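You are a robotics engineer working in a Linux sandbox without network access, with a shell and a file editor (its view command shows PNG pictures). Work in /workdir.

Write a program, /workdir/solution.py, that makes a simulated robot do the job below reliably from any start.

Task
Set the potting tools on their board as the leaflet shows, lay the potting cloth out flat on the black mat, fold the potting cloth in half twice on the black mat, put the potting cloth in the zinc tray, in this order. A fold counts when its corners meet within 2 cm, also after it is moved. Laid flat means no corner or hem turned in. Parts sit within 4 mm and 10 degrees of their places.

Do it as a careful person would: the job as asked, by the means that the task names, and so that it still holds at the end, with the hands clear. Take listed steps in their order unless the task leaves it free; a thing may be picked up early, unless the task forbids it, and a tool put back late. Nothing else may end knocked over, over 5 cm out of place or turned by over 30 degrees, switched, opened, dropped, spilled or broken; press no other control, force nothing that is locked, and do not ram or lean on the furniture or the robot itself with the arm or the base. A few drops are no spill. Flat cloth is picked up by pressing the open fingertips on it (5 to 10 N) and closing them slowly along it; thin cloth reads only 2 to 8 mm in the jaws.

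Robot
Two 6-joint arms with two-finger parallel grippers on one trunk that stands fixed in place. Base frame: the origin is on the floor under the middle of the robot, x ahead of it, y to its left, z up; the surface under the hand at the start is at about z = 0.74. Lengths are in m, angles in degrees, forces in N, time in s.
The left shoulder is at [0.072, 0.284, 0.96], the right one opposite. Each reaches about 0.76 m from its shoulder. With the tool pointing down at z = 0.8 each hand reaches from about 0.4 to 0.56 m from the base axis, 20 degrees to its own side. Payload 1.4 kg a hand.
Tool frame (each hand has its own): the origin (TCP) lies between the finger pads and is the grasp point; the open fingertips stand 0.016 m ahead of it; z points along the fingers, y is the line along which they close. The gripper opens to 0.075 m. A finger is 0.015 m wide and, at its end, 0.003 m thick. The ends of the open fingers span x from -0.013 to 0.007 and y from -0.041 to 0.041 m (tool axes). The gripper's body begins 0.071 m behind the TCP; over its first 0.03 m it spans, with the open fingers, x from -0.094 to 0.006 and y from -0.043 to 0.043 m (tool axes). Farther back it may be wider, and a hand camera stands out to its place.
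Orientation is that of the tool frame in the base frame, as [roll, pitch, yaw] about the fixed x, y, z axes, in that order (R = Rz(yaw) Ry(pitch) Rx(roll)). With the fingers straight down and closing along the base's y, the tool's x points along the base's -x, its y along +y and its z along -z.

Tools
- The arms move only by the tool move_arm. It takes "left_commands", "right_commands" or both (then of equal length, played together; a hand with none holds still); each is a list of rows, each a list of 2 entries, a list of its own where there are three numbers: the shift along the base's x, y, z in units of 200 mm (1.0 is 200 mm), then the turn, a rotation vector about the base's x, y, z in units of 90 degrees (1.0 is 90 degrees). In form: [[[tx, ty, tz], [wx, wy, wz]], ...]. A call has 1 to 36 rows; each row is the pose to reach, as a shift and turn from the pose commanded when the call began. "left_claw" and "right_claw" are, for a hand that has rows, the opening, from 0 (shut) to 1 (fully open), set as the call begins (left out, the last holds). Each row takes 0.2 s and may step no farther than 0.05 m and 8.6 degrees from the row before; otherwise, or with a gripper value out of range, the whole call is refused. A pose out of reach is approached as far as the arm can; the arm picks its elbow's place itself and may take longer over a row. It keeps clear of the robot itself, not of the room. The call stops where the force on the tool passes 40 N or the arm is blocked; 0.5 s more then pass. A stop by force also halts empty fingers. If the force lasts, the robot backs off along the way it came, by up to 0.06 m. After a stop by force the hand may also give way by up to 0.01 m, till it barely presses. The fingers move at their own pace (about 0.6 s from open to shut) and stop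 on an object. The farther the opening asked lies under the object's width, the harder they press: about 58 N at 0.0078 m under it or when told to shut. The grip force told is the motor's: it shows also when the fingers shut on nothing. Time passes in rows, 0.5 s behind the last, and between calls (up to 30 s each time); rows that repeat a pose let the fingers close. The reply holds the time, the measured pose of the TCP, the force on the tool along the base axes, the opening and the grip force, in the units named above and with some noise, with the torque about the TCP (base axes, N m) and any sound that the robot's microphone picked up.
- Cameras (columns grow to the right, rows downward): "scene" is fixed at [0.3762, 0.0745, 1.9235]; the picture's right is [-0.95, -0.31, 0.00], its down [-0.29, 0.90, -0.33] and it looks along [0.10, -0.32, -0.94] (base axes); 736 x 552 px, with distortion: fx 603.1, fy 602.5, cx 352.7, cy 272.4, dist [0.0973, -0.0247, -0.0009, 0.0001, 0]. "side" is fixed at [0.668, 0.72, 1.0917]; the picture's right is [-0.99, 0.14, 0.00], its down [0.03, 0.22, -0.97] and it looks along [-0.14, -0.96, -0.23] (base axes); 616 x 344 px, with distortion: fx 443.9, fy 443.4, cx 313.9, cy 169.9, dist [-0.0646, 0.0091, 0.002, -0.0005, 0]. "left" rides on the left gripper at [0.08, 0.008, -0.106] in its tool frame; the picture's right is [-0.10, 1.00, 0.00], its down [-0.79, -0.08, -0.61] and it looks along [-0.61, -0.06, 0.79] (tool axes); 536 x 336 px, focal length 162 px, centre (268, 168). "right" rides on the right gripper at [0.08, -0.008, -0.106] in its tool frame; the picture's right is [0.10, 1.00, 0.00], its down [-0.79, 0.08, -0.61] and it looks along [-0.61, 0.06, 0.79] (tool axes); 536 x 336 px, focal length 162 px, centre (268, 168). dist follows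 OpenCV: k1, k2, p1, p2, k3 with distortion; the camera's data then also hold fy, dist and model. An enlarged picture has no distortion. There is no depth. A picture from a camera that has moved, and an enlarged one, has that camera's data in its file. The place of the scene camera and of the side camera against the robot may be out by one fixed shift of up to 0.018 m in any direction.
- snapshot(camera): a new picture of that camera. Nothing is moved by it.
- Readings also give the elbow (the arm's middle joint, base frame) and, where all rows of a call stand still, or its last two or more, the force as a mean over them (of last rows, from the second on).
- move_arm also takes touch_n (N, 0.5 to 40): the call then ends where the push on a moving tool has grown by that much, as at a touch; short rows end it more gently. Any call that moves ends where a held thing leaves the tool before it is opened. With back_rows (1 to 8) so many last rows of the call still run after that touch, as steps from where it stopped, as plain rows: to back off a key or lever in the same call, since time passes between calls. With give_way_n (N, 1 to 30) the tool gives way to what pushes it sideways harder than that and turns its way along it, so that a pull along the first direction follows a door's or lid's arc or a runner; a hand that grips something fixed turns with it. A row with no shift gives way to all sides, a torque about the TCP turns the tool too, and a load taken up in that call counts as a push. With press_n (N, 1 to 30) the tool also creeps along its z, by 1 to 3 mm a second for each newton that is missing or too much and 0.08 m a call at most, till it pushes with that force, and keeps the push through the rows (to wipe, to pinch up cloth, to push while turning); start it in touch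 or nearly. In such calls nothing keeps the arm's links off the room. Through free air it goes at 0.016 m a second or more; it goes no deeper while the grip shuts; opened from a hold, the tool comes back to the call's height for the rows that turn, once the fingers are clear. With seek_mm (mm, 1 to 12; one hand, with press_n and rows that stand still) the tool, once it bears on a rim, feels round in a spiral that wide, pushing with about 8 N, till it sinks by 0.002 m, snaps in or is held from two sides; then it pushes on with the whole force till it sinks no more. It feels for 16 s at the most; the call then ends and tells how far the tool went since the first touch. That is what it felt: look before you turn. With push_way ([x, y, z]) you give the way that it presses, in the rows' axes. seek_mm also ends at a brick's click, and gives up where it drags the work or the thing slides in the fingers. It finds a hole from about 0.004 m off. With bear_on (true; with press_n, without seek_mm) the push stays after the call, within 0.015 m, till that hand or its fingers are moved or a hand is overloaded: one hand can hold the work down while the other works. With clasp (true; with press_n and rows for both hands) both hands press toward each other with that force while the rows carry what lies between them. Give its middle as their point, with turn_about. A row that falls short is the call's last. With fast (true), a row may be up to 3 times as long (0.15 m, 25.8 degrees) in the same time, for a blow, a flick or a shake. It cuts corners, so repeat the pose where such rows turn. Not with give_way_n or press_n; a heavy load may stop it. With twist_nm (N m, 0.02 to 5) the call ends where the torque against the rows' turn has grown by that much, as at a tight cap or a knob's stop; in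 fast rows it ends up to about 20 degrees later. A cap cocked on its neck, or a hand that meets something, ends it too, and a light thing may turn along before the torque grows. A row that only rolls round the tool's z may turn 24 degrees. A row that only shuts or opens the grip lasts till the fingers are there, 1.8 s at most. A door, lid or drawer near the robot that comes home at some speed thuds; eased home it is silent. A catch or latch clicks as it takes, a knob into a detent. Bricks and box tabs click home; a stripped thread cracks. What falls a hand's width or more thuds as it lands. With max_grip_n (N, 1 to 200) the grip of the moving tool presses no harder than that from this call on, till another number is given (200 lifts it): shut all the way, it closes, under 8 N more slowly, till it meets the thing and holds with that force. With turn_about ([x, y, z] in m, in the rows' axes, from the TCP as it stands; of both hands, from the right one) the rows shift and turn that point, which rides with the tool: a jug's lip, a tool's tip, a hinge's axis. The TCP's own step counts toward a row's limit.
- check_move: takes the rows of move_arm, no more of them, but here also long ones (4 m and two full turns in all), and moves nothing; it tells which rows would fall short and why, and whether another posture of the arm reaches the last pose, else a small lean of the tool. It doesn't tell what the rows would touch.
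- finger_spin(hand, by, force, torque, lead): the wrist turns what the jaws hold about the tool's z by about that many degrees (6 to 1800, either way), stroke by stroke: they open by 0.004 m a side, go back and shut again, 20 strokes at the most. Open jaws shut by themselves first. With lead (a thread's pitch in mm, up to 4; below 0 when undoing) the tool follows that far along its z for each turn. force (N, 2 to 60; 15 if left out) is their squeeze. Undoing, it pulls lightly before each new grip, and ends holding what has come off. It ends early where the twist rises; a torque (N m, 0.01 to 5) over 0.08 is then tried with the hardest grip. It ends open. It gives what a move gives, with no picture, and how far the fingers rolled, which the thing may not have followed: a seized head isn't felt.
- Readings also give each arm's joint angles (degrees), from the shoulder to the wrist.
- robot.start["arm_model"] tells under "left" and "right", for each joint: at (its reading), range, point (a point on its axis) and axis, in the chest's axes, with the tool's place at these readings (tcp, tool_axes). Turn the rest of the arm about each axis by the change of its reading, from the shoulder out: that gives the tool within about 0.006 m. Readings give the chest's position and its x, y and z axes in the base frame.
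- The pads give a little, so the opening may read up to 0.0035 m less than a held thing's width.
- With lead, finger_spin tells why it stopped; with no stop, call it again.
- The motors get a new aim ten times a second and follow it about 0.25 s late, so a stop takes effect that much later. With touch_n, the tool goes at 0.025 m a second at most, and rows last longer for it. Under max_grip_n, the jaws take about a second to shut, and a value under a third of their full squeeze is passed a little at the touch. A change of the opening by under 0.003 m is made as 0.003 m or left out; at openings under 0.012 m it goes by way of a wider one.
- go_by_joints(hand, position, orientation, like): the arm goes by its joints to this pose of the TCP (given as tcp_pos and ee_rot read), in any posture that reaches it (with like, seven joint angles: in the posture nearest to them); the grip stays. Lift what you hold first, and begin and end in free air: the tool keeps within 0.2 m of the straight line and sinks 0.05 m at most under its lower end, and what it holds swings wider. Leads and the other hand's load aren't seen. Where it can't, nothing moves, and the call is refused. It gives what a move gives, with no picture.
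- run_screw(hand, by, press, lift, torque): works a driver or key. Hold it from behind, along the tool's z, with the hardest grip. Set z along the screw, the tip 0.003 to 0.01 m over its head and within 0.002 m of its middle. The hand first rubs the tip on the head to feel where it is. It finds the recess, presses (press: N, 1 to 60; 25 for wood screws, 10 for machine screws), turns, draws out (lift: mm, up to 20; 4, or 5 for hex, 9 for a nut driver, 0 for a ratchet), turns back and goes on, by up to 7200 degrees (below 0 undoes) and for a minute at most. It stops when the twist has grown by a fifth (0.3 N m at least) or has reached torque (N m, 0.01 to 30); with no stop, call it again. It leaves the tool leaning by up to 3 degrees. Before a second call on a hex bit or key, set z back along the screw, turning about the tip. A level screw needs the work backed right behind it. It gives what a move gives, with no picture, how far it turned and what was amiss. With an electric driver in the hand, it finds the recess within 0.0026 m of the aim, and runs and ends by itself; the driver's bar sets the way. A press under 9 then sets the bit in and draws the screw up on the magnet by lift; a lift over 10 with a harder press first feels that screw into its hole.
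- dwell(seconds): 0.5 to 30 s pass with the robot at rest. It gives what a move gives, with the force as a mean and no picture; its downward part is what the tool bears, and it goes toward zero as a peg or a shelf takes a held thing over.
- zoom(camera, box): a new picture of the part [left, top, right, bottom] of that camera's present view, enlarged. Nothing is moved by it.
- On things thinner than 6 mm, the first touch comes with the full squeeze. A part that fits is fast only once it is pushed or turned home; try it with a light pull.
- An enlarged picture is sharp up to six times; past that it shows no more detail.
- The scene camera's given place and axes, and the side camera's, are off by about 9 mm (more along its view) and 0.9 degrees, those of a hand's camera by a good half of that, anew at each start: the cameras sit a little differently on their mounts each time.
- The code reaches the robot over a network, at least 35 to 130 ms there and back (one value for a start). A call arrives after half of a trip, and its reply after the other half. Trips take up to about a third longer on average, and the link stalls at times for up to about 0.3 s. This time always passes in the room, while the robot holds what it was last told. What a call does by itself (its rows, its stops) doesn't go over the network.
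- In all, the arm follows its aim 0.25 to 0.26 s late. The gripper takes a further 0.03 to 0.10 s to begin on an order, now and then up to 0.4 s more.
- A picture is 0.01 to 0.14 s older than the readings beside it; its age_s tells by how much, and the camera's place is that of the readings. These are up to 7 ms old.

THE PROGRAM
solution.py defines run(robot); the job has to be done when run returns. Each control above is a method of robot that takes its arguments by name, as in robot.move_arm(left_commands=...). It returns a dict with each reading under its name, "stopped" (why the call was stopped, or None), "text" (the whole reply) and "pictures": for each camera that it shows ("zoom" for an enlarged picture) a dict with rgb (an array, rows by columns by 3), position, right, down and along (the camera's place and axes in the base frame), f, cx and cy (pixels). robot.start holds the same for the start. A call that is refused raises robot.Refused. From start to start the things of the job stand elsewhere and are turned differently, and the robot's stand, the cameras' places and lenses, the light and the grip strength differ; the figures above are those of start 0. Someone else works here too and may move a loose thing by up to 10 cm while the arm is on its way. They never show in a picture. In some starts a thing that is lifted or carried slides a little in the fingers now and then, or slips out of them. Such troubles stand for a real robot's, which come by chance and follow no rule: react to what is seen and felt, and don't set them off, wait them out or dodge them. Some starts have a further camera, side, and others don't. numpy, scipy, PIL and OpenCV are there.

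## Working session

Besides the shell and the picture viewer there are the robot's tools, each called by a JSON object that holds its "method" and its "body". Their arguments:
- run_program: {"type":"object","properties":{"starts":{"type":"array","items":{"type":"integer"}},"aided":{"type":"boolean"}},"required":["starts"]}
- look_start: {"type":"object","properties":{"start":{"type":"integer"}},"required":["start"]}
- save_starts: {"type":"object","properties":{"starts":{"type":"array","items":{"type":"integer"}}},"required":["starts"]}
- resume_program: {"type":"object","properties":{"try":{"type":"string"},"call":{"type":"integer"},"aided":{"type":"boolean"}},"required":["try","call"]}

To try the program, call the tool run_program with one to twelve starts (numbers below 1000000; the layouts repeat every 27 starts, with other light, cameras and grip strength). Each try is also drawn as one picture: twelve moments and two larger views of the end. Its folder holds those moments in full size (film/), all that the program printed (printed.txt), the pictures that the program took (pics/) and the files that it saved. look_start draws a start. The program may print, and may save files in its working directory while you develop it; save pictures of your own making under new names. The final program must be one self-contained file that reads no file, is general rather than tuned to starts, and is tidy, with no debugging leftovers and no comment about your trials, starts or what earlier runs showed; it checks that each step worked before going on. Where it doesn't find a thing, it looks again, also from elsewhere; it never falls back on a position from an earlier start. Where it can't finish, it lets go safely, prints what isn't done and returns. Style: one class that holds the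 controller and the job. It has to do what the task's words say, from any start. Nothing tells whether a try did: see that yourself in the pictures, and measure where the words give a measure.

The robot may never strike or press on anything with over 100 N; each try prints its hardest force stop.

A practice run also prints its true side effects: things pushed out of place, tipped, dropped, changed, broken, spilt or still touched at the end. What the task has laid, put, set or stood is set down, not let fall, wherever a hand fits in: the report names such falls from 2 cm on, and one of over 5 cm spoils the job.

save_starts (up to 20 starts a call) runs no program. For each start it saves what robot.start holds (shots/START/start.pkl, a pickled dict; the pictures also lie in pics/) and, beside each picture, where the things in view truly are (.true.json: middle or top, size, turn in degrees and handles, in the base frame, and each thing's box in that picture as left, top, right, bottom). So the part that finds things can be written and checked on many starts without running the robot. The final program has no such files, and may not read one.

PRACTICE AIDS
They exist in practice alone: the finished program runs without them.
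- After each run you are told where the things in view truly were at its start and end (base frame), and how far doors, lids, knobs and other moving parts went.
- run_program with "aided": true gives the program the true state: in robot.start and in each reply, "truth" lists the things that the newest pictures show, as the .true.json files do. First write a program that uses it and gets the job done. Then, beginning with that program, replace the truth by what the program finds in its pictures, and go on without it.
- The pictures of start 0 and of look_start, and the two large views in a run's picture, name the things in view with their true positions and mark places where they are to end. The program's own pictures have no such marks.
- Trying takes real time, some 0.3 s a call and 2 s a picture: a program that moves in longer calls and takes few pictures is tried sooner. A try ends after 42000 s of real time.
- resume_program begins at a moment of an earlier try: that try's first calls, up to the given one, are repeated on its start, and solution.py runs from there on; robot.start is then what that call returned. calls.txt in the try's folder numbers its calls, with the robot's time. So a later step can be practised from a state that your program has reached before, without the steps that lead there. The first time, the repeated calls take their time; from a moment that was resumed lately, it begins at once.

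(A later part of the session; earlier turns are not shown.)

```bash
cd /workdir && cat src/e_cloth_vision.py && diff src/e_cloth_vision.py tmp/src_ctx14/e_cloth_vision.py
```

```text
# ---------------------------------------------------------------- seeing the cloth

CLOTH_SIDE = 0.376
STRIPE_PERIOD, STRIPE_WIDTH = 0.0463, 0.003
STRIPE_INSETS = np.arange(-0.006, 0.0101, 0.002)
PLAN_STEP, SPOT_STEP = 0.001, 0.006
PINCH_GAP, FOLD_GAP, STROKE_GAP, HEM_INSET = 0.045, 0.05, 0.02, 0.014
STRIP_INSETS = (HEM_INSET, 0.0, 0.026, 0.0)
FLAT_FLAW, STROKE_LAG, HEAP_SHARE = 0.007, 0.004, 0.22
# A pinch leaves a lasting crease, which would curl a corner that is nearer than this.
CORNER_ROOM = 0.072
HALF_SIDE, FOLD_DRAG, RIDGE = CLOTH_SIDE / 2, 0.03, 0.024
TOW_GAP, TOW_HEIGHT = 0.036, 0.035
# The way of the fingertips as they lay down cloth that hangs from a crease: how far from their last place, and how high.
FOLD_ROUTE = ((0.24, 0.2), (0.22, 0.18), (0.14, 0.15), (0.105, 0.129), (0.065, 0.094), (0.02, 0.035), (0.0, 0.007))
# How far the fingers are tilted toward the trailing cloth along that way, in each of the two folds.
FIRST_TILTS, SECOND_TILTS = (0, 0, 0, 0, 0, 0.8, 0.8), (0.9, 0.9, 0.9, 0.9, 0.9, 0.8, 0.4)


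def across(v):
    """The level vector a quarter turn to the left."""
    v = np.asarray(v, float)
    return np.stack([-v[..., 1], v[..., 0]], -1)


def map_value(ground, layer, points):
    i = np.clip(np.round((np.asarray(points)[..., :2] - ground.origin) / 0.01).astype(int), 0, len(layer) - 1)
    return layer[i[..., 0], i[..., 1]]


def plan_points(middle, half):
    ticks = np.arange(-half, half, PLAN_STEP)
    return np.stack(np.meshgrid(middle[0] + ticks, middle[1] + ticks), -1)


def plan_sample(view, layer, points):
    return sample(layer, (np.asarray(points)[..., :2] - view.origin) / PLAN_STEP)


def cloth_view(origin, tones, unknown, near=None):
    """The cloth in a plan of colour tones: its mask, its outline (anticlockwise, every 2 mm) and its stripes."""
    smooth = cv2.GaussianBlur(tones, (0, 0), 1.0)
    warm = (smooth[..., 0] - smooth[..., 1] > 0.17) & (smooth[..., 0] > 0.035) & (smooth[..., 0] < 0.6) & (smooth[..., 2] > 3.45) & ~unknown
    warm = cv2.morphologyEx(warm.astype(np.uint8), cv2.MORPH_OPEN, np.ones((5, 5), np.uint8))
    contours = cv2.findContours(cv2.morphologyEx(warm, cv2.MORPH_CLOSE, np.ones((3, 3), np.uint8)), cv2.RETR_EXTERNAL,
                                cv2.CHAIN_APPROX_NONE)[0]
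    contours = [c for c in contours if cv2.contourArea(c) > 0.002 / PLAN_STEP ** 2]
    if not contours:
        return None
    contour = max(contours, key=lambda c: cv2.contourArea(c) if near is None
                  else cv2.pointPolygonTest(c, ((near - origin) / PLAN_STEP).tolist(), True))
    mask = cv2.fillPoly(np.zeros_like(warm), [contour], 1).astype(np.float32)
    line = ndimage.gaussian_filter1d(contour[:, 0].astype(float), 1.5, axis=0, mode="wrap")
    line = line if cv2.contourArea(contour, True) > 0 else line[::-1]
    run = np.r_[0, np.cumsum(np.linalg.norm(np.diff(line, axis=0, append=line[:1]), axis=1))]
    outline = np.stack([np.interp(np.arange(0, run[-1], 2.0), run[:-1], c, period=run[-1]) for c in line.T], 1)
    view = NS(origin=np.asarray(origin), mask=mask, red=smooth[..., 0].copy(), bright=smooth[..., 2].copy(),
              outline=origin + outline * PLAN_STEP, share=float(mask.sum()) * (PLAN_STEP / CLOTH_SIDE) ** 2,
              middle=origin + np.argwhere(mask).mean(0)[::-1] * PLAN_STEP,
              depth=cv2.distanceTransform(mask.astype(np.uint8), cv2.DIST_L2, 5) * PLAN_STEP,
              unknown=cv2.dilate(unknown.astype(np.float32), np.ones((9, 9), np.uint8)))
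    view.corners = outline_corners(view)
    return view


def stripe_match(view, grid, along, inward, phases):
    """How well the stripes in grids (n x along x inward) fit those by a hem, with the cross stripes at the best of these phases."""
    def stripes(ticks, firsts):
        return np.exp(-0.5 * (((ticks - firsts[:, None] + STRIPE_PERIOD / 2) % STRIPE_PERIOD - STRIPE_PERIOD / 2) / STRIPE_WIDTH) ** 2)

    models = (stripes(along, phases)[:, None, :, None] + stripes(inward, STRIPE_INSETS)[:, None]).reshape(-1, len(along) * len(inward)).T
    grid = grid.reshape(-1, len(models), 2)
    inside, red = plan_sample(view, view.depth, grid) > 0.002, np.minimum(plan_sample(view, view.red, grid), 0.25)
    count = inside.sum(1, keepdims=True) + 1e-9
    red = (red - (red * inside).sum(1, keepdims=True) / count) * inside
    spread = inside @ models ** 2 - (inside @ models) ** 2 / count
    scores = red @ models / np.sqrt((red ** 2).sum(1, keepdims=True) * np.maximum(spread, 0) + 1e-9)
    return scores.max(1) * (inside.mean(1) > 0.6)


def outline_corners(view):
    """The points of the outline that stick out, each rated as a corner of the cloth's own (0 to 1)."""
    P = view.outline
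    ahead, behind = (np.roll(P, -s * 15, 0) - np.roll(P, -s * 2, 0) for s in (1, -1))
    opening = np.arctan2((across(ahead) * behind).sum(1), (ahead * behind).sum(1)) % (2 * math.pi)
    chord = np.linalg.norm(np.roll(P, -10, 0) - np.roll(P, 10, 0), axis=1) + (opening > 2.5)
    corners, ticks = [], np.arange(0.003, 0.059, 0.002)
    for i in np.flatnonzero((chord == ndimage.minimum_filter1d(chord, 17, mode="wrap")) & (opening < 2.4)):
        lines, bend = [], 0.0
        for s in (1, -1):
            arc = P[(i + s * np.arange(3, 20)) % len(P)]
            _, spread, axes = np.linalg.svd(arc - arc.mean(0))
            lines.append((arc.mean(0), axes[0] * np.sign(axes[0] @ (arc[-1] - arc[0]))))
            bend = max(bend, spread[1] / math.sqrt(len(arc)))
        (a, u), (b, v) = lines
        angle = math.atan2(across(u) @ v, u @ v) % (2 * math.pi)
        tip = a + u * (across(v) @ (b - a)) / (across(v) @ u) if 0.5 < angle < 2.5 else P[i]
        blunt = float(np.linalg.norm(P - tip, axis=1).min())
        tip = tip if blunt < 0.008 else P[i]
        stripes = stripe_match(view, tip + ticks[:, None, None] * u + ticks[:, None] * v, ticks, ticks, STRIPE_INSETS)[0]
        own = (np.clip((stripes - 0.35) / 0.35, 0, 1) * np.clip(1.5 - abs(angle - math.pi / 2) / 0.4, 0, 1)
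               * np.clip(1.6 - blunt / 0.006, 0, 1) * np.clip(1.6 - bend / 0.002, 0.2, 1))
        if not plan_sample(view, view.unknown, P[None, i:i + 1])[0, 0]:
            pointed = np.clip((0.108 - norm(P[i - 30] - P[(i + 30) % len(P)])) / 0.024, 0, 1)
            corners.append(NS(tip=tip, own=float(own), pointed=float(pointed)))
    return corners


def tucked_corners(view, edge, along):
    """Where the hems that run from a corner in sight must end, if they are folded under where the outline turns."""
    tips = []
    for corner, s in itertools.product([c for c in view.corners if c.own > 0.5], (1, -1)):
        walk = (np.linalg.norm(edge - corner.tip, axis=1).argmin() + s * np.arange(75)) % len(edge)
        turned = np.flatnonzero(s * (across(along[walk[12:52]]) * along[walk[20:60]]).sum(1) > 0.5)
        if len(turned):
            k = turned[0] + 20
            hem, fold = s * along[walk[k - 8]], along[walk[k + 8]]
            tips.append(edge[walk[k]] + (CLOTH_SIDE - 0.02 - k * SPOT_STEP) * (2 * (hem @ fold) * fold - hem))
    return tips


def edge_spots(view):
    """Places for a pinch, every 6 mm along the outline: how much the edge there looks like a hem, and how near a corner may be."""
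    P = view.outline
    smooth = ndimage.uniform_filter1d(P, 15, axis=0, mode="wrap")[::3]
    chords = (np.roll(P, -13, 0) - np.roll(P, 13, 0))[::3]
    along = chords / np.linalg.norm(chords, axis=1, keepdims=True)
    ticks, phases, match = np.arange(-0.03, 0.031, 0.002), np.arange(0, STRIPE_PERIOD, 0.002), 0.0
    for depths in (np.arange(0.003, 0.036, 0.002), np.arange(0.003, 0.059, 0.002)):
        grid = smooth[:, None, None] + ticks[:, None, None] * along[:, None, None] + depths[:, None] * across(along)[:, None, None]
        match = match + stripe_match(view, grid, ticks, depths, phases) / 2
    hem = np.clip((match - 0.5) / 0.25, 0, 1) * np.clip((np.linalg.norm(chords, axis=1) - 0.046) / 0.004, 0, 1)
    points = smooth + across(along) * (HEM_INSET + 0.008 * (1.2 - hem))[:, None]
    footing = plan_sample(view, view.depth, points[:, None] + np.array([-0.5, 0.5])[:, None] * PINCH_GAP * along[:, None]).min(1)
    risks = [(c.tip, max(c.own, 0.6 * c.pointed), CORNER_ROOM) for c in view.corners] + [(p, 0.5, 0.06) for p in tucked_corners(view, smooth, along)]
    risk = np.max([rate * np.clip((room - np.linalg.norm(points - tip, axis=1)) / 0.025, 0, 1) for tip, rate, room in risks] + [0 * hem], 0)
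    seen = plan_sample(view, view.unknown, smooth[None])[0] == 0
    return NS(edge=smooth, points=points, along=along, hem=hem * seen, match=match, worth=hem - 2 * risk - 100 * np.maximum(0.009 - footing, 0) - 3 * ~seen)


def shared_hem(spots):
    """For each two spots, how long the outline between them is and how surely it is one and the same hem (0 to 1)."""
    first, count = np.arange(len(spots.hem))[:, None], len(spots.hem)
    steps, total = np.maximum((first.T - first) % count, 1), np.cumsum(np.tile(spots.hem, 2))
    straight = np.linalg.norm(spots.edge[:, None] - spots.edge, axis=2) / (SPOT_STEP * steps)
    sure = (np.clip(((total[first + steps] - total[first]) / steps - 0.45) / 0.3, 0, 1) * np.clip((straight - 0.9) / 0.05, 0, 1)
            * np.minimum(spots.hem[:, None], spots.hem))
    return SPOT_STEP * np.minimum(steps, steps.T), np.maximum(sure, sure.T)


def hem_corners(view):
    """Where the lines along the four sides of a roughly oblong outline meet, anticlockwise."""
    P = view.outline
    corners = cv2.boxPoints(cv2.minAreaRect((P * 1000).astype(np.float32))) / 1000.0
    corners = corners[np.argsort([heading(c - view.middle) for c in corners])]
    for scale in (0.02, 0.012, 0.007, 0.004, 0.003):
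        lines = []
        for a, b in zip(corners, np.roll(corners, -1, 0)):
            u = unit(b - a)
            along, inward = (P - a) @ u, (P - a) @ across(u)
            weight = (np.abs(along - norm(b - a) / 2) < norm(b - a) / 2 - 0.008) / (1 + (inward / scale) ** 2) + 1e-9
            slope, offset = np.polyfit(along, inward, 1, w=weight)
            lines.append((a + offset * across(u), u + slope * across(u)))
        corners = np.array([a + u * (across(v) @ (b - a)) / (across(v) @ u) for (a, u), (b, v) in zip(lines[-1:] + lines, lines)])
    return corners


def squareness(view):
    """The corners of an outspread cloth, how much is missing at each, and how much each side and diagonal is short."""
    corners = hem_corners(view)
    for corner in view.corners:
        k = np.linalg.norm(corners - corner.tip, axis=1).argmin()
        if corner.own > 0.5 and norm(corners[k] - corner.tip) < 0.02:
            corners[k] = corner.tip
    sides = np.roll(corners, -1, 0) - corners
    tree = cKDTree(view.outline)
    marks = corners[:, None] + np.linspace(0.1, 0.9, 25)[:, None] * sides[:, None]
    notches = (tree.query(marks)[0] * (plan_sample(view, view.mask, marks) < 0.5)).max(1)
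    found = NS(corners=corners, middle=corners.mean(0), missing=tree.query(corners)[0], notches=notches,
               short=CLOTH_SIDE - np.linalg.norm(sides, axis=1),
               slack=CLOTH_SIDE * math.sqrt(2) - np.linalg.norm(np.roll(corners, 2, 0) - corners, axis=1))
    found.flaw = max(found.missing.max(), notches.max(), np.abs(found.short).max(), 0.7 * found.slack.max(), 0.25 * (0.995 - view.share))
    return found


def inset_point(view, point, inward, inset):
    """The place this far inside the cloth's edge, on the line through a point near that edge."""
    line = point + np.outer(np.arange(-0.03, 0.03, 0.0005), inward)
    return line[(plan_sample(view, view.mask, line[None])[0] > 0.5).argmax()] + inset * inward


def oblong(view, closed):
    """The folded cloth's corners, anticlockwise from the edge that about faces a direction; its sides; and how far it is from a rectangle."""
    corners = hem_corners(view)
    corners = np.roll(corners, -int(np.argmax([across(unit(a - b)) @ closed for a, b in zip(corners, np.roll(corners, -1, 0))])), 0)
    sides = np.roll(corners, -1, 0) - corners
    marks = corners[:, None] + np.linspace(0.08, 0.92, 25)[:, None] * sides[:, None]
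    skew = abs(norm(corners[0] - corners[2]) - norm(corners[1] - corners[3]))
    return NS(corners=corners, middle=corners.mean(0), sides=np.linalg.norm(sides, axis=1), facing=across(unit(sides[2] - sides[0])),
              ragged=cKDTree(view.outline).query(marks)[0].max(1), skew=skew)


def towed(corners, point, by):
    """Where a flat thing with these corners goes when it is drawn at a point, and how far it turns."""
    swing, spread = 0.0, 0.28 * ((corners - corners.mean(0)) ** 2).sum(1).mean()
    for _ in range(5):
        arm = point - corners.mean(0)
        step = across(arm) @ by / 5 / (spread + arm @ arm)
        corners, point, swing = point + by / 5 + (corners - point) @ turn(step * UP)[:2, :2].T, point + by / 5, swing + step
    return corners, swing
6,8c6,7
< STRIPE_PERIOD, STRIPE_WIDTH = 0.0463, 0.003
< STRIPE_INSETS = np.arange(-0.006, 0.0101, 0.002)
< PLAN_STEP, SPOT_STEP = 0.001, 0.006
---
> STRIPE_PERIOD, STRIPE_WIDTH, STRIPE_INSETS = 0.047, 0.003, (0.005, 0.027)
> PLAN_STEP = 0.001
11,14c10,11
< FLAT_FLAW, STROKE_LAG, HEAP_SHARE = 0.007, 0.004, 0.22
< # A pinch leaves a lasting crease, which would curl a corner that is nearer than this.
< CORNER_ROOM = 0.072
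< HALF_SIDE, FOLD_DRAG, RIDGE = CLOTH_SIDE / 2, 0.03, 0.024
---
> FLAT_FLAW, STROKE_LAG = 0.007, 0.004
> HALF_SIDE, FOLD_DRAG, FOLD_TILT, RIDGE = CLOTH_SIDE / 2, 0.03, 0.8, 0.024
18,19d14
< # How far the fingers are tilted toward the trailing cloth along that way, in each of the two folds.
< FIRST_TILTS, SECOND_TILTS = (0, 0, 0, 0, 0, 0.8, 0.8), (0.9, 0.9, 0.9, 0.9, 0.9, 0.8, 0.4)
45c40
<     warm = (smooth[..., 0] - smooth[..., 1] > 0.17) & (smooth[..., 0] > 0.035) & (smooth[..., 0] < 0.6) & (smooth[..., 2] > 3.45) & ~unknown
---
>     warm = (smooth[..., 0] - smooth[..., 1] > 0.17) & (smooth[..., 0] > 0.035) & (smooth[..., 0] < 0.6) & ~unknown
68,80c63,79
< def stripe_match(view, grid, along, inward, phases):
<     """How well the stripes in grids (n x along x inward) fit those by a hem, with the cross stripes at the best of these phases."""
<     def stripes(ticks, firsts):
<         return np.exp(-0.5 * (((ticks - firsts[:, None] + STRIPE_PERIOD / 2) % STRIPE_PERIOD - STRIPE_PERIOD / 2) / STRIPE_WIDTH) ** 2)
< 
<     models = (stripes(along, phases)[:, None, :, None] + stripes(inward, STRIPE_INSETS)[:, None]).reshape(-1, len(along) * len(inward)).T
<     grid = grid.reshape(-1, len(models), 2)
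<     inside, red = plan_sample(view, view.depth, grid) > 0.002, np.minimum(plan_sample(view, view.red, grid), 0.25)
<     count = inside.sum(1, keepdims=True) + 1e-9
<     red = (red - (red * inside).sum(1, keepdims=True) / count) * inside
<     spread = inside @ models ** 2 - (inside @ models) ** 2 / count
<     scores = red @ models / np.sqrt((red ** 2).sum(1, keepdims=True) * np.maximum(spread, 0) + 1e-9)
<     return scores.max(1) * (inside.mean(1) > 0.6)
---
> def stripe_match(view, tip, sides, size=0.046):
>     """How well the stripes by a corner run as they do at one of the cloth's own corners, and that corner's insets."""
>     ticks = np.arange(0.003, size, 0.0015)
>     grid = tip + ticks[:, None, None] * sides[0] + ticks[None, :, None] * sides[1]
>     inside = plan_sample(view, view.depth, grid) > 0.002
>     if inside.mean() < 0.5:
>         return 0.0, (0, 0)
>     red = plan_sample(view, view.red, grid)[inside]
>     red = unit(np.minimum(red, np.percentile(red, 92)) - np.minimum(red, np.percentile(red, 92)).mean())
>     phases = np.add.outer(STRIPE_INSETS, np.linspace(-0.004, 0.004, 5)).ravel()
>     off = (ticks - phases[:, None] + STRIPE_PERIOD / 2) % STRIPE_PERIOD - STRIPE_PERIOD / 2
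>     stripes = np.exp(-0.5 * (off / STRIPE_WIDTH) ** 2)
>     models = np.maximum(stripes[:, None, :, None], stripes[None, :, None, :])[:, :, inside]
>     models = models - models.mean(2, keepdims=True)
>     scores = models @ red / (np.linalg.norm(models, axis=2) + 1e-9)
>     i, j = np.unravel_index(scores.argmax(), scores.shape)
>     return float(scores[i, j]), (int(i >= 5), int(j >= 5))
89c88
<     corners, ticks = [], np.arange(0.003, 0.059, 0.002)
---
>     corners = []
102,103c101,102
<         stripes = stripe_match(view, tip + ticks[:, None, None] * u + ticks[:, None] * v, ticks, ticks, STRIPE_INSETS)[0]
<         own = (np.clip((stripes - 0.35) / 0.35, 0, 1) * np.clip(1.5 - abs(angle - math.pi / 2) / 0.4, 0, 1)
---
>         stripes, insets = stripe_match(view, tip, (u, v)) if 0.9 < angle < 2.2 else (0.0, (0, 0))
>         own = (np.clip((stripes - 0.3) / 0.35, 0, 1) * np.clip(1.5 - abs(angle - math.pi / 2) / 0.4, 0, 1)
106,107c105
<             pointed = np.clip((0.108 - norm(P[i - 30] - P[(i + 30) % len(P)])) / 0.024, 0, 1)
<             corners.append(NS(tip=tip, own=float(own), pointed=float(pointed)))
---
>             corners.append(NS(tip=tip, sides=(u, v), angle=angle, insets=insets, own=float(own), index=i, stripes=stripes, blunt=blunt, bend=bend))
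111,150c109,130
< def tucked_corners(view, edge, along):
<     """Where the hems that run from a corner in sight must end, if they are folded under where the outline turns."""
<     tips = []
<     for corner, s in itertools.product([c for c in view.corners if c.own > 0.5], (1, -1)):
<         walk = (np.linalg.norm(edge - corner.tip, axis=1).argmin() + s * np.arange(75)) % len(edge)
<         turned = np.flatnonzero(s * (across(along[walk[12:52]]) * along[walk[20:60]]).sum(1) > 0.5)
<         if len(turned):
<             k = turned[0] + 20
<             hem, fold = s * along[walk[k - 8]], along[walk[k + 8]]
<             tips.append(edge[walk[k]] + (CLOTH_SIDE - 0.02 - k * SPOT_STEP) * (2 * (hem @ fold) * fold - hem))
<     return tips
< 
< 
< def edge_spots(view):
<     """Places for a pinch, every 6 mm along the outline: how much the edge there looks like a hem, and how near a corner may be."""
<     P = view.outline
<     smooth = ndimage.uniform_filter1d(P, 15, axis=0, mode="wrap")[::3]
<     chords = (np.roll(P, -13, 0) - np.roll(P, 13, 0))[::3]
<     along = chords / np.linalg.norm(chords, axis=1, keepdims=True)
<     ticks, phases, match = np.arange(-0.03, 0.031, 0.002), np.arange(0, STRIPE_PERIOD, 0.002), 0.0
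<     for depths in (np.arange(0.003, 0.036, 0.002), np.arange(0.003, 0.059, 0.002)):
<         grid = smooth[:, None, None] + ticks[:, None, None] * along[:, None, None] + depths[:, None] * across(along)[:, None, None]
<         match = match + stripe_match(view, grid, ticks, depths, phases) / 2
<     hem = np.clip((match - 0.5) / 0.25, 0, 1) * np.clip((np.linalg.norm(chords, axis=1) - 0.046) / 0.004, 0, 1)
<     points = smooth + across(along) * (HEM_INSET + 0.008 * (1.2 - hem))[:, None]
<     footing = plan_sample(view, view.depth, points[:, None] + np.array([-0.5, 0.5])[:, None] * PINCH_GAP * along[:, None]).min(1)
<     risks = [(c.tip, max(c.own, 0.6 * c.pointed), CORNER_ROOM) for c in view.corners] + [(p, 0.5, 0.06) for p in tucked_corners(view, smooth, along)]
<     risk = np.max([rate * np.clip((room - np.linalg.norm(points - tip, axis=1)) / 0.025, 0, 1) for tip, rate, room in risks] + [0 * hem], 0)
<     seen = plan_sample(view, view.unknown, smooth[None])[0] == 0
<     return NS(edge=smooth, points=points, along=along, hem=hem * seen, match=match, worth=hem - 2 * risk - 100 * np.maximum(0.009 - footing, 0) - 3 * ~seen)
< 
< 
< def shared_hem(spots):
<     """For each two spots, how long the outline between them is and how surely it is one and the same hem (0 to 1)."""
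<     first, count = np.arange(len(spots.hem))[:, None], len(spots.hem)
<     steps, total = np.maximum((first.T - first) % count, 1), np.cumsum(np.tile(spots.hem, 2))
<     straight = np.linalg.norm(spots.edge[:, None] - spots.edge, axis=2) / (SPOT_STEP * steps)
<     sure = (np.clip(((total[first + steps] - total[first]) / steps - 0.45) / 0.3, 0, 1) * np.clip((straight - 0.9) / 0.05, 0, 1)
<             * np.minimum(spots.hem[:, None], spots.hem))
<     return SPOT_STEP * np.minimum(steps, steps.T), np.maximum(sure, sure.T)
---
> def grip_by_corner(view, corner, along, gap, play=0.5):
>     """The place next to a corner where both fingertips, closing about along a heading, stand on the cloth."""
>     places = corner.tip + box_grid((0, 0), (0.07, 0.07), 0.002)[:, :2]
>     best = None
>     for off in np.linspace(-play, play, 5):
>         u = direction(along + off)
>         prints = np.array([a * (gap / 2 + 0.0015) * u + b * across(u) for a in (-1, 1) for b in (-0.006, 0.006)])
>         margin = plan_sample(view, view.depth, places[:, None] + prints).min(1)
>         cost = np.linalg.norm(places - corner.tip, axis=1) + 20 * np.maximum(0.005 - margin, 0) + 0.025 * abs(off)
>         if best is None or cost.min() < best.cost:
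>             best = NS(point=places[cost.argmin()], along=along + off, cost=float(cost.min()))
>     return best
> 
> 
> def hem_between(view, a, b):
>     """Whether the outline runs nearly straight from one corner to the other."""
>     count, u = len(view.outline), unit(b.tip - a.tip)
>     for start, end in ((a.index, b.index), (b.index, a.index)):
>         arc = view.outline[(start + np.arange((end - start) % count + 1)) % count]
>         if np.abs((arc - a.tip) @ across(u)).max() < 0.03:
>             return True
>     return False
```

```bash
cd /workdir && diff src/p_cloth.py tmp/src_ctx14/p_cloth.py; ls tmp/src_ctx14; for f in src/*.py; do b=$(basename $f); echo $b $(diff $f tmp/src_ctx14/$b | wc -l); done
```

```text
65c65
<             self.follow({h: [shifted(T, z * UP) for z in (0.027, 0.02, 0.014)] for h, T in aims.items()}, 0.025)
---
>             self.follow({h: [shifted(T, 0.014 * UP)] for h, T in aims.items()}, 0.03)
68c68
<             self.follow({h: [shifted(T, 0.001 * UP)] for h, T in aims.items()}, 0.006, free=False, still=1)
---
>             self.follow({h: [shifted(T, 0.001 * UP)] for h, T in aims.items()}, 0.008, free=False, still=1)
112c112
<         wider = plan_sample(view, view.red, plan_points(point, 0.082))
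---
>         wider = plan_sample(view, view.red, plan_points(point, 0.075))
115c115
<         shift = 0.022 - ((np.array(cv2.minMaxLoc(scores)[3]) + 0.5) / 4 - 0.5) * PLAN_STEP
---
>         shift = 0.015 - ((np.array(cv2.minMaxLoc(scores)[3]) + 0.5) / 4 - 0.5) * PLAN_STEP
117c117
<         return shift if scores.max() > 0.6 and np.abs(shift).max() < 0.021 else None
---
>         return shift if scores.max() > 0.6 and np.abs(shift).max() < 0.013 else None
211,230c211,230
<     def edge_grip(self, hand, spots, k):
<         """A pinch at one of the spots, closing along the edge."""
<         T, effort = self.pinch_pose(hand, spots.points[k], heading(spots.along[k]), PINCH_GAP)
<         return NS(point=spots.points[k], inside=across(spots.along[k]), hem=spots.hem[k], pose=T, axes=T[:3, :3], effort=effort)
< 
<     def choose_grips(self, view, trailing, rng, noise, both=True):
<         """The two spots of the outline that are most worth holding, each with its hand; or else one spot, by the heap's longest tail."""
<         spots = edge_spots(view)
<         count = len(spots.hem)
<         worth = spots.worth + ndimage.gaussian_filter1d(rng.normal(0, 5 * noise, count), 7, mode="wrap")
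<         worth += 0 if trailing is None else np.clip(3 * (spots.points - view.middle) @ trailing, -0.25, 0.1)
<         left, right = (worth - 0.15 * np.repeat([self.edge_grip(h, spots, (k + 1) % count).effort for k in range(0, count, 3)], 3)[:count]
<                        for h in HANDS)
<         span, (run, sure) = spots.points[:, None] - spots.points, shared_hem(spots)
<         length = np.linalg.norm(span, axis=2) + 1e-9
<         score = (left[:, None] + right + sure * np.interp(run, [0.1, 0.19, 0.235, 0.28], [0.3, 1.5, 1.6, 0]) + 2.5 * np.minimum(length, 0.28)
<                  - 8 * np.maximum(0.17 - length, 0) - 0.35 * (1 - span[..., 1] / length) - 50 * ((span[..., 1] < -0.3 * length) | (length < 0.11)))
<         for _ in range(25 * both):
<             i, k = np.unravel_index(score.argmax(), score.shape)
<             if score[i, k] < (2 if view.share < HEAP_SHARE else -1):
---
>     def choose_grips(self, view, trailing, rng, noise):
>         """The two points of the outline that are most worth holding, each with its hand."""
>         def worth(c):
>             out = c.tip - view.middle
>             return (c.own + 0.25 * np.clip((2.0 - c.angle) / 0.5, 0, 1) + 1.5 * norm(out) + rng.normal(0, noise)
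>                     + (0.3 * np.clip(unit(out) @ trailing, -0.5, 0.5) if trailing is not None else 0))
> 
>         rated = [(worth(c), c) for c in view.corners]
>         pairs = []
>         for (worth_a, a), (worth_b, b) in itertools.permutations(rated, 2):
>             span = a.tip - b.tip
>             length = norm(span)
>             score = worth_a + worth_b - 8 * max(0.2 - length, 0) - 0.35 * (1 - span[1] / length)
>             if view.share > 0.35:
>                 score += 0.6 * (0.28 < length < 0.41 and hem_between(view, a, b)) - 1.2 * (length > 0.42)
>             if span[1] > -0.3 * length and length > 0.1:
>                 pairs.append((score, {"left": a, "right": b}))
>         best = None
>         for score, pair in sorted(pairs, key=lambda p: -p[0])[:10]:
>             if best is not None and score < best[0]:
232,256c232,252
<             grips = {"left": self.edge_grip("left", spots, i), "right": self.edge_grip("right", spots, k)}
<             if max(g.effort for g in grips.values()) < 50 and self.arms_apart({h: grips[h].pose[None] for h in HANDS}, PINCH_GAP).min() > 0.035:
<                 for grip in grips.values():
<                     grip.shared = sure[i, k] > 0.5
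<                 log('   pair score %.2f worth %.2f %.2f sure %.1f run %.3f len %.3f' % (score[i, k], spots.worth[i], spots.worth[k], sure[i, k], run[i, k], length[i, k]), [round(g.effort, 1) for g in grips.values()])  # DEV
<                 return grips
<             score[np.ix_(length[i] < 0.016, length[k] < 0.016)] = -math.inf
<         core = view.origin + PLAN_STEP * np.array(cv2.minMaxLoc(view.depth)[3])
<         tail = spots.edge[np.linalg.norm(spots.edge - core, axis=1).argmax()]
<         by_tail = 1.5 * np.exp(-((np.linalg.norm(spots.points - tail, axis=1) - CORNER_ROOM - 0.005) / 0.02) ** 2)
<         hand, rated = max(zip(HANDS, (left + by_tail, right + by_tail)), key=lambda r: r[1].max())
<         grip = self.edge_grip(hand, spots, rated.argmax())
<         return {hand: grip} if grip.effort < 50 else None
< 
<     def grip_anew(self, hand, grip, camera):
<         """The grip at about the same place as a camera shows the cloth now, or None."""
<         view = self.look_at_cloth(camera, grip.point, 0.13)
<         if view is None:
<             return None
<         spots = edge_spots(view)
<         off = np.linalg.norm(spots.points - grip.point, axis=1)
<         k = np.argmax(spots.worth - (off / 0.03) ** 2 + across(spots.along) @ grip.inside)
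<         again = self.edge_grip(hand, spots, k)
<         log('   moved', hand, camera, np.round((again.point - grip.point) * 1e3), 'hem %.1f worth %.1f' % (again.hem, spots.worth[k]))  # DEV
<         return NS(**{**vars(grip), **vars(again)}) if off[k] < 0.045 and spots.worth[k] > -1.5 and again.effort < 50 else None
---
>             grips = {h: self.corner_grip(h, view, pair[h], pair[OTHER[h]].tip) for h in HANDS}
>             score -= sum(0.15 * g.effort + 8 * max(g.cost - 0.04, 0) for g in grips.values())
>             if max(g.effort for g in grips.values()) < 50 and (best is None or score > best[0]):
>                 if self.arms_apart({h: grips[h].pose[None] for h in HANDS}, PINCH_GAP).min() > 0.025:
>                     best = (score, grips)
>         return best and best[1]
> 
>     def corner_grip(self, hand, view, corner, toward):
>         """A pinch at a corner that closes along the hem leading toward another place."""
>         other = unit(toward - corner.tip)
>         along = max(corner.sides, key=lambda s: s @ other) if corner.angle > 1.1 else unit(sum(corner.sides))
>         best = None
>         for k, way in enumerate([along, unit(sum(corner.sides)), across(along)]):
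>             grip = grip_by_corner(view, corner, heading(way), PINCH_GAP, 0.0 if corner.own > 0.5 and k != 1 else 0.5)
>             grip.pose, grip.effort = self.pinch_pose(hand, grip.point, grip.along, PINCH_GAP)
>             grip.effort += 1.5 * k
>             best = grip if best is None or grip.effort < best.effort else best
>             if best.effort < 1.5:
>                 break
>         best.corner, best.toward, best.axes = corner, toward, best.pose[:3, :3]
>         return best
258,259c254,255
<     def take_edge(self, hand, grip):
<         """Looks at a spot of the edge once more and pinches it; gives the grip that holds, or None."""
---
>     def take_corner(self, hand, grip):
>         """Looks at a corner once more and pinches it; gives the grip that holds, or None."""
261,262c257,259
<             seen = self.grip_anew(hand, grip, "scene")
<             if seen is None:
---
>             view = self.look_at_cloth("scene", grip.corner.tip, 0.12)
>             seen = [c for c in (view.corners if view else []) if norm(c.tip - grip.corner.tip) < 0.045]
>             if not seen:
264,271c261,272
<                 seen = self.grip_anew(hand, grip, hand)
<             if seen is None:
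<                 break
<             grip, gap = seen, PINCH_GAP + 0.005 * attempt
<             T = shifted(grip.pose, lift_to(0.006 * attempt * grip.inside, 0.0))
<             self.travel(hand, shifted(T, 0.07 * UP), gap, still=0)
<             dev_pinch(self, hand, T)  # DEV
<             if self.pinch({hand: T}, gap):
---
>                 view = self.look_at_cloth(hand, grip.corner.tip, 0.1)
>                 seen = [c for c in (view.corners if view else []) if norm(c.tip - grip.corner.tip) < 0.045]
>                 log('   hand cam', hand, len(seen))  # DEV
>             if seen:
>                 corner = min(seen, key=lambda c: norm(c.tip - grip.corner.tip) - 0.015 * c.own)
>                 again = self.corner_grip(hand, view, corner, grip.toward)
>                 log('   moved', hand, np.round((again.point - grip.point) * 1e3), 'own %.1f' % corner.own)  # DEV
>                 grip = again if again.effort < 50 else grip
>             inside = unit(sum(grip.corner.sides))
>             T = shifted(grip.pose, np.r_[0.006 * attempt * inside, 0])
>             self.travel(hand, shifted(T, 0.07 * UP), PINCH_GAP + 0.005 * attempt, still=0)
>             if self.pinch({hand: T}, PINCH_GAP + 0.005 * attempt):
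275a277,283
>     def single_grip(self, view, rng):
>         """A pinch for one hand at some place of the outline that it can reach."""
>         marks = [NS(tip=p, sides=(unit(view.middle - p),) * 2, angle=0.0, own=0.0) for p in view.outline[rng.integers(len(view.outline), size=6)]]
>         grips = [(h, self.corner_grip(h, view, c, view.middle)) for c in view.corners + marks for h in HANDS]
>         hand, grip = min(grips, key=lambda g: 0.15 * g[1].effort - g[1].corner.own + rng.normal(0, 0.4))
>         return {hand: grip} if grip.effort < 50 else None
> 
287c295
<         first = self.lay_options(HANDS, 0.22, [(-0.01, 0.185), (0.36, 0.185)], 0.07)[0]
---
>         first = self.lay_options(HANDS, 0.28, [(-0.01, 0.185), (0.35, 0.185)], 0.07)[0]
300,301c308,309
<         length = CLOTH_SIDE - HEM_INSET if held["left"].shared else float(np.interp(width, [0.25, 0.4], [0.39, 0.3]))
<         outline = [(-0.012, max(width / 2 + 0.04, 0.165)), (length, 0.185)]
---
>         length = float(np.interp(width, [0.15, 0.25, 0.33, 0.40], [0.42, 0.355, 0.35, 0.27]))
>         outline = [(-0.012, max(width / 2 + 0.04, 0.15)), (length, np.interp(width, [0.32, 0.38], [0.185, 0.02]))]
325c333
<         """Takes the cloth by its edge, with both hands or one, and lays it down anew; gives the way that its free side trails."""
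---
>         """Takes the cloth by two corners, or by one, and lays it down anew; gives the way that its free side trails."""
327,328c335,336
<         for hand in sorted(grips, key=lambda h: -grips[h].hem):
<             grip = self.take_edge(hand, grips[hand])
---
>         for hand in sorted(grips, key=lambda h: -grips[h].corner.own):
>             grip = self.take_corner(hand, grips[hand])
331,332c339,340
<                 if len(held) < len(grips):
<                     self.carry({hand: [self.tip(hand) + lift_to(0.015 * unit(grips[OTHER[hand]].point - grip.point), 0.0)]}, still=0)
---
>                 if len(held) == 1:
>                     self.carry({hand: [self.tip(hand) + np.r_[0.02 * unit(grip.toward - grip.point), 0]]}, still=0)
422c430
<             grips = self.choose_grips(view, trailing, rng, 0.03 + 0.25 * failed, failed < 3)
---
>             grips = (failed < 3 and self.choose_grips(view, trailing, rng, 0.05 + 0.15 * failed)) or self.single_grip(view, rng)
a_geom.py
b_vision.py
c_body.py
d_space.py
e_cloth_vision.py
f_items.py
g_arms.py
h_plan.py
k_items.py
m_room.py
p_cloth.py
q_fold.py
r_job.py
a_geom.py 0
b_vision.py 0
c_body.py 0
d_space.py 0
e_cloth_vision.py 133
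f_items.py 0
g_arms.py 0
h_plan.py 4
k_items.py 4
m_room.py 0
p_cloth.py 183
q_fold.py 30
r_job.py 0
```

```bash
cd /workdir && cat exp/plib.py exp/p2.py exp/p1.py; cat exp/qlib.py; cat exp/q10.py
```

```text
import traceback
VIEWS=[]
def tcloth(j): return j.robot.truth.get('potting cloth') if hasattr(j.robot,'truth') else None
def keepv(j,v,tag,**more):
    k='%03d_%s'%(len(VIEWS),tag);VIEWS.append(k)
    pickle.dump(dict(origin=v.origin,tones=v.tones.astype(np.float16),unk=np.packbits(v.unk),rgb=cv2.imencode('.png',v.rgb)[1],truth=tcloth(j),mat=j.mat,tmat=getattr(j.robot,'truth',{}).get('black mat'),scene=j.scene_pose,**more),open('v_%s.pkl'%k,'wb'));return k
def tshort(j):
    t=tcloth(j)
    if not t: return ''
    C=np.array(t['own_corners']);return 'open %.2f tshort %s z %s'%(t['lies_open'],np.round(376-np.linalg.norm(C-np.roll(C,1,0),axis=1)*1e3).astype(int).tolist(),np.round(C[:,2]*1e3-742).astype(int).tolist())
def dev_smooth(j,v,s,astray):
    log('SMOOTH',keepv(j,v,'smooth'),'share %.3f flaw %.0f astray %.0f'%(v.share,s.flaw*1e3,astray*1e3),*[np.round(x*1e3).astype(int).tolist() for x in (s.missing,s.notches,s.short,s.slack[:2])],tshort(j),'t %.0f'%j.reading['clock'])
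def dev_round(j,v,g):
    log('ROUND',keepv(j,v,'round',marks=[x.point for x in (g or {}).values()]),'share %.2f'%v.share,g and {h:'%.1f'%x.hem for h,x in g.items()},tshort(j),'t %.0f n %d'%(j.reading['clock'],j.robot.n))
def dev_near(j,near,view,point): keepv(j,near,'near',point=point)
def dev_hang(j): pass
def dev_laid(j):
    j.robot.snapshot(camera='left');log('   laid',pairs(j))
def pairs(j):
    t=tcloth(j)
    if not t: return ''
    C=np.array(t['own_corners']);return {'%d%d'%(a,b):np.round((C[b]-C[a])*1e3).astype(int).tolist() for a,b in itertools.combinations(range(4),2) if norm(C[a]-C[b])<.12}
def dev_place(j,p): j.flat_truth=true_corners(j).copy();log('   fold: grip %d mid %s way %d %s'%(np.degrees(heading(p.grip.u)),p.middle,np.degrees(heading(p.way)),np.round(p.parts,1)),'tilt',[round(np.degrees(np.arcsin(abs(p.plans[h][-1][2,1])))) for h in HANDS])
def dev_ridge(j,view,place,shifts):
    ref=keepv(j,view,'ref');C0=np.array(j.flat_truth);g=place.grip
    for h in HANDS:
        p=g.middle+SIDE[h]*g.reach*g.u;v=j.look_at_cloth(h,p,.2)
        if v: keepv(j,v,'lift',hand=h,T=j.where(h),ref=ref,point=p,way=place.way,shift=shifts[h],u=g.u)
    log('   hems moved',np.round((true_corners(j)-C0)[:,:2]@place.way*1e3))
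def folded_view(j,tag,near=None):
    j.park();j.track_furniture(j.picture('scene'));v=j.look_at_cloth('scene',near);w=j.look_at_cloth('scene',v.middle,.24 if v.share>.35 else .16)
    log('FOLD',keepv(j,w,tag),'share %.3f'%w.share,pairs(j),'top',(tcloth(j) or {}).get('top_z'),'t %.0f n %d'%(j.reading['clock'],j.robot.n));return w
def offset(j): return j.mat[:2,3]-np.array(j.robot.truth['black mat']['top'][:2]) if 'black mat' in j.robot.truth else np.zeros(2)
def tpose(j,n):
    t=j.robot.truth.get(n);return t and (np.round(np.array(t['centre'][:2])*1e3).tolist(),t['yaw'])
def guarded(f,*a):
    try: return f(*a)
    except Exception: log('CRASH',traceback.format_exc()[-900:])
def dev_strip(j,v,s,flaw,here,best): log('STRIP',keepv(j,v,'strip'),'share %.3f flaw %.0f'%(v.share,flaw*1e3),*[np.round(x*1e3).astype(int).tolist() for x in (s.sides,s.ragged,s.skew)],'facing %d here %.1f/%.1f best %.1f/%.1f swing %d by %s'%(np.degrees(heading(s.facing)),here.cost,here.grip,best.cost,best.grip,np.degrees(best.swing),best.middle-s.middle),pairs(j))
def dev_tray(j,v,m): log('TRAYED',keepv(j,v,'tray'),'share %.3f margin %.0f'%(v.share,m*1e3),pairs(j),'t %.0f n %d'%(j.reading['clock'],j.robot.n))
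def dev_packet(j,v,P,swing): log('PACKET',keepv(j,v,'packet'),'share %.3f'%v.share,np.round(P.sides*1e3).astype(int).tolist(),'swing %d'%np.degrees(swing),pairs(j))
def tray_name(j): return 'zinc tray' if 'zinc tray' in j.robot.truth else 'kit tray'
def dev_stage(j,name,arg=None):
    j.stage=(name,arg)
    if name=='items':
        log('ITEMS',[dev_seat(j,it)[5:] for it in KIT],'intr %.3f %.3f'%(j.intrusion(j.board,BOARD_HALF),j.intrusion(j.tray,TRAY_HALF)),j.strayed('board'),j.strayed('tray'))
    if name in('fold1','fold2'):
        v=folded_view(j,name);sidepic(j,name,np.r_[v.middle,MAT_Z],.13)
    checkpoint(j,name);times(j)
def dev_done(j):
    j.picture('scene');log('END',[dev_seat(j,it)[5:] for it in KIT],j.strayed('board'),j.strayed('tray'),pairs(j));times(j)
def dev_pinch(j,h,T):
    if tcloth(j): log('   corner dist',np.round(np.linalg.norm(true_corners(j)[:,:2]+offset(j)-apply(T,FINGERTIP)[:2],axis=1)*1e3).astype(int).tolist())
C=[(-.22,.18),(-.14,.15),(-.105,.129),(-.065,.094),(-.02,.035),(0,.010)]
def run(robot):
    j=PottingJob(Counted(robot));j.keep=0;j.robot._cap[0]=1150
    guarded(body,j);times(j)
def body(j):
    j.take_bearings();j.clear_board();j.clear_tray();checkpoint(j,'begin');times(j)
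    closed=j.fold_once()
    if closed is None: return
    dev_stage(j,'fold1',closed);j.robot._cap[0]=j.reading['clock']+450
    v,st=j.arrange_strip(closed);dev_stage(j,'strip',st.facing);second(j)
def second(j):
    s=Lay(j,lambda way:way[0])
    j.pinch(s.at,FOLD_GAP,.012,.003);s.rel('lift')
    if min(map(j.gap,HANDS))<.003: return
    s.go([((s.g.middle-s.end)@s.p.way,.22,0,(s.g.middle-s.end)@s.g.u)])
    for t,e in ((0,0),(70,45),(52,45)):
        n='t%d/%d'%(t,e)
        if not s.go([(-.1,.21,t),(-.24,.2,t)]): continue
        if s.rel(n+' hang')[:,0].max()>100: return
        s.go([(a,z,t) for a,z in C[:4]]+[(a,z,e) for a,z in C[4:]]);s.rel(n+' END')
    s.go([(0.001,.009,10)]);s.rel('upright')
    j.release_crease(HANDS);v=folded_view(j,'fold2');sidepic(j,'fold2',np.r_[v.middle,MAT_Z],.13)
def run(robot):
    j=PottingJob(Counted(robot));j.keep=0
    log('UNDONE',guarded(j.perform));guarded(dev_done,j)
class Lay:
    def __init__(s,j,sequel,tilt=SECOND_TILTS):
        s.j=j;closed=j.stage[1]
        v,st=j.arrange_strip(closed);p=j.plan_folds(j.crease_grips(v,st.corners,(0,2),STRIP_INSETS),tilt,sequel)[0];g=p.grip;s.p,s.g,s.poses,s.v,s.st=p,g,g.poses,v,st
        dev_place(j,p);s.end=p.middle+p.way*(HALF_SIDE/2-RIDGE)
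        C=true_corners(j);lead=[i for i in range(4) if (C[i,:2]-C[:,:2].mean(0))@p.way>0];trail=[i for i in range(4) if i not in lead]
        s.order=sorted(trail,key=lambda i:-C[i,2]);s.order+=sorted(lead,key=lambda i:(i-s.order[0])%2);log('order',s.order)
        for h,T in s.poses.items(): j.travel(h,shifted(T,.06*UP),FOLD_GAP,still=2)
        shifts={h:j.cloth_shift(h,v,apply(T,FINGERTIP)[:2]) for h,T in s.poses.items()}
        s.at={h:shifted(T,lift_to(shifts[h],0.)) for h,T in s.poses.items()}
        s.closed='left' if g.u@st.facing>0 else 'right';s.open=OTHER[s.closed];log('open hand',s.open)
    def hp(s,h,tag): frame(s.j.picture(h,[128,20,408,200]).rgb,tag)
    def rel(s,tag):
        j,p,g=s.j,s.p,s.g
        j.robot.snapshot(camera='left');C=true_corners(j)+np.r_[offset(j),0];m=(j.tip('left')+j.tip('right'))/2
        r=[[int((c-m)[:2]@p.way*1e3),int((c-m)[:2]@g.u*1e3),int((c[2]-.742)*1e3)] for c in C[s.order]]
        log('  ',tag,'s %d z %d'%((m[:2]-s.end)@p.way*1e3,(m[2]-MAT_Z)*1e3),[int(np.degrees(math.atan2(-j.where(h)[:2,2]@p.way,-j.where(h)[2,2]))) for h in HANDS],str(r).replace(', ',' '),'MAX %d'%max([0,*misfit(j).values()]),[round(j.gap(h)*1e3,1) for h in HANDS]);return np.array(r)
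    def go(s,route,step=.03):
        j,p,g=s.j,s.p,s.g
        route=[(*r,0,0,0)[:5] for r in route]
        for a,z,t,w,e in route:
            R={h:[np.r_[s.end+a*p.way+(w+SIDE[h]*(g.reach+e))*g.u,MAT_Z+z]] for h in HANDS}
            starts={h:s.acc[h][-1] for h in HANDS} if getattr(s,'acc',None) else {h:j.where(h) for h in HANDS}
            plans,c=j.plan_routes(starts,R,{h:[turn(math.radians(t)*lift_to(across(p.way),0.))@s.poses[h][:3,:3]] for h in HANDS},creased=True)
            if c>=50: s.acc=None;return log('no plan',c,a,z,t)
            s.acc={h:(s.acc[h] if getattr(s,'acc',None) else [])+plans[h] for h in HANDS}
        j.follow(s.acc,step,free=False);s.acc=None;return True
    def pic(s,tag):
        j=s.j;m=(j.tip('left')+j.tip('right'))/2;sidepic(j,tag,np.r_[m[:2]-.05*s.p.way,MAT_Z+.07],.13)
    def pose(s,h,a,z,t=30,w=0,e=0,dz=0,tc=None,yo=0,yc=0,lo=0,lc=0,f=0):
        p,g=s.p,s.g;o=h==s.open;out=lift_to(SIDE[h]*g.u,0.);way=lift_to(p.way,0.);k=.5 if o else -.5
        R=turn(math.radians(lo if o else lc)*np.cross(UP,out))@s.poses[h][:3,:3]
        R=turn(math.radians(t if o or tc is None else tc)*np.cross(UP,way))@R
        R=turn(math.radians(yo if o else yc)*np.cross(out,way))@R
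        return tip_poses(R[None],np.r_[s.end+(a+k*f)*p.way+w*SIDE[s.open]*g.u,MAT_Z+z+k*dz]+out*(g.reach+e))[0]
    def raw(s,route,step=.03,**kw):
        j=s.j;plans={h:[] for h in HANDS}
        for r in route:
            k={**kw,**(r[2] if len(r)>2 else {})}
            for h in HANDS:
                key='tc' if h!=s.open and k.get('tc') is not None else 't'
                t0=k.get(key,30)
                for d in sorted(range(-60,61,4),key=abs):
                    T=s.pose(h,r[0],r[1],**{**k,key:t0+d});sl,room=j.pose_quality(h,T[None],.01,skip=('table',OTHER[h]))
                    if sl[0]>.05 and room[0]>.008: break
                else: return log('no pose',h,r,k)
                plans[h].append(T)
        ap=j.arms_apart({h:np.array(plans[h]) for h in HANDS}).min()
        if ap<.012: return log('crowded',ap,kw)
        j.follow(plans,step,free=False);return True
def run(robot):
    j=restore(robot)
    guarded(body,j);times(j)
def body(j):
    s=Lay(j,lambda way:5*way[0])
    for _ in range(2):
        j.pinch(s.at,FOLD_GAP,.012,.004);s.rel('lift')
        if min(map(j.gap,HANDS))>=.003: break
        j.let_go(HANDS,FOLD_GAP);s=Lay(j,lambda way:5*way[0])
    s.go([((s.g.middle-s.end)@s.p.way,.2,0,(s.g.middle-s.end)@s.g.u)])
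    for t,dz,run in ((55,-.035,.2),(55,-.05,.2),(55,-.07,.2),(25,-.035,.2),(25,-.05,.2),(55,-.035,.08),(55,-.05,.08),(25,-.05,.08),(5,-.05,.08)):
        e=math.sqrt(s.g.reach**2-dz**2/4)-s.g.reach;k=dict(t=t,dz=dz,e=e);fin=dict(dz=0,e=0,t=min(t,42));up=-.36*dz;a=-.1-run
        s.raw([(-.1,.21+up),(a-.005,.195+up)],**k);s.rel('%d %.3f %.2f hang'%(t,dz,run))
        s.raw([(a,.175+up),(-.1,.135+up/2)],**k);s.rel('  ramp')
        s.raw([(-.05,.094,dict(dz=dz*.7,e=e/2)),(0,.035,fin),(.02,.012,fin)],**k);s.rel('  END')
```

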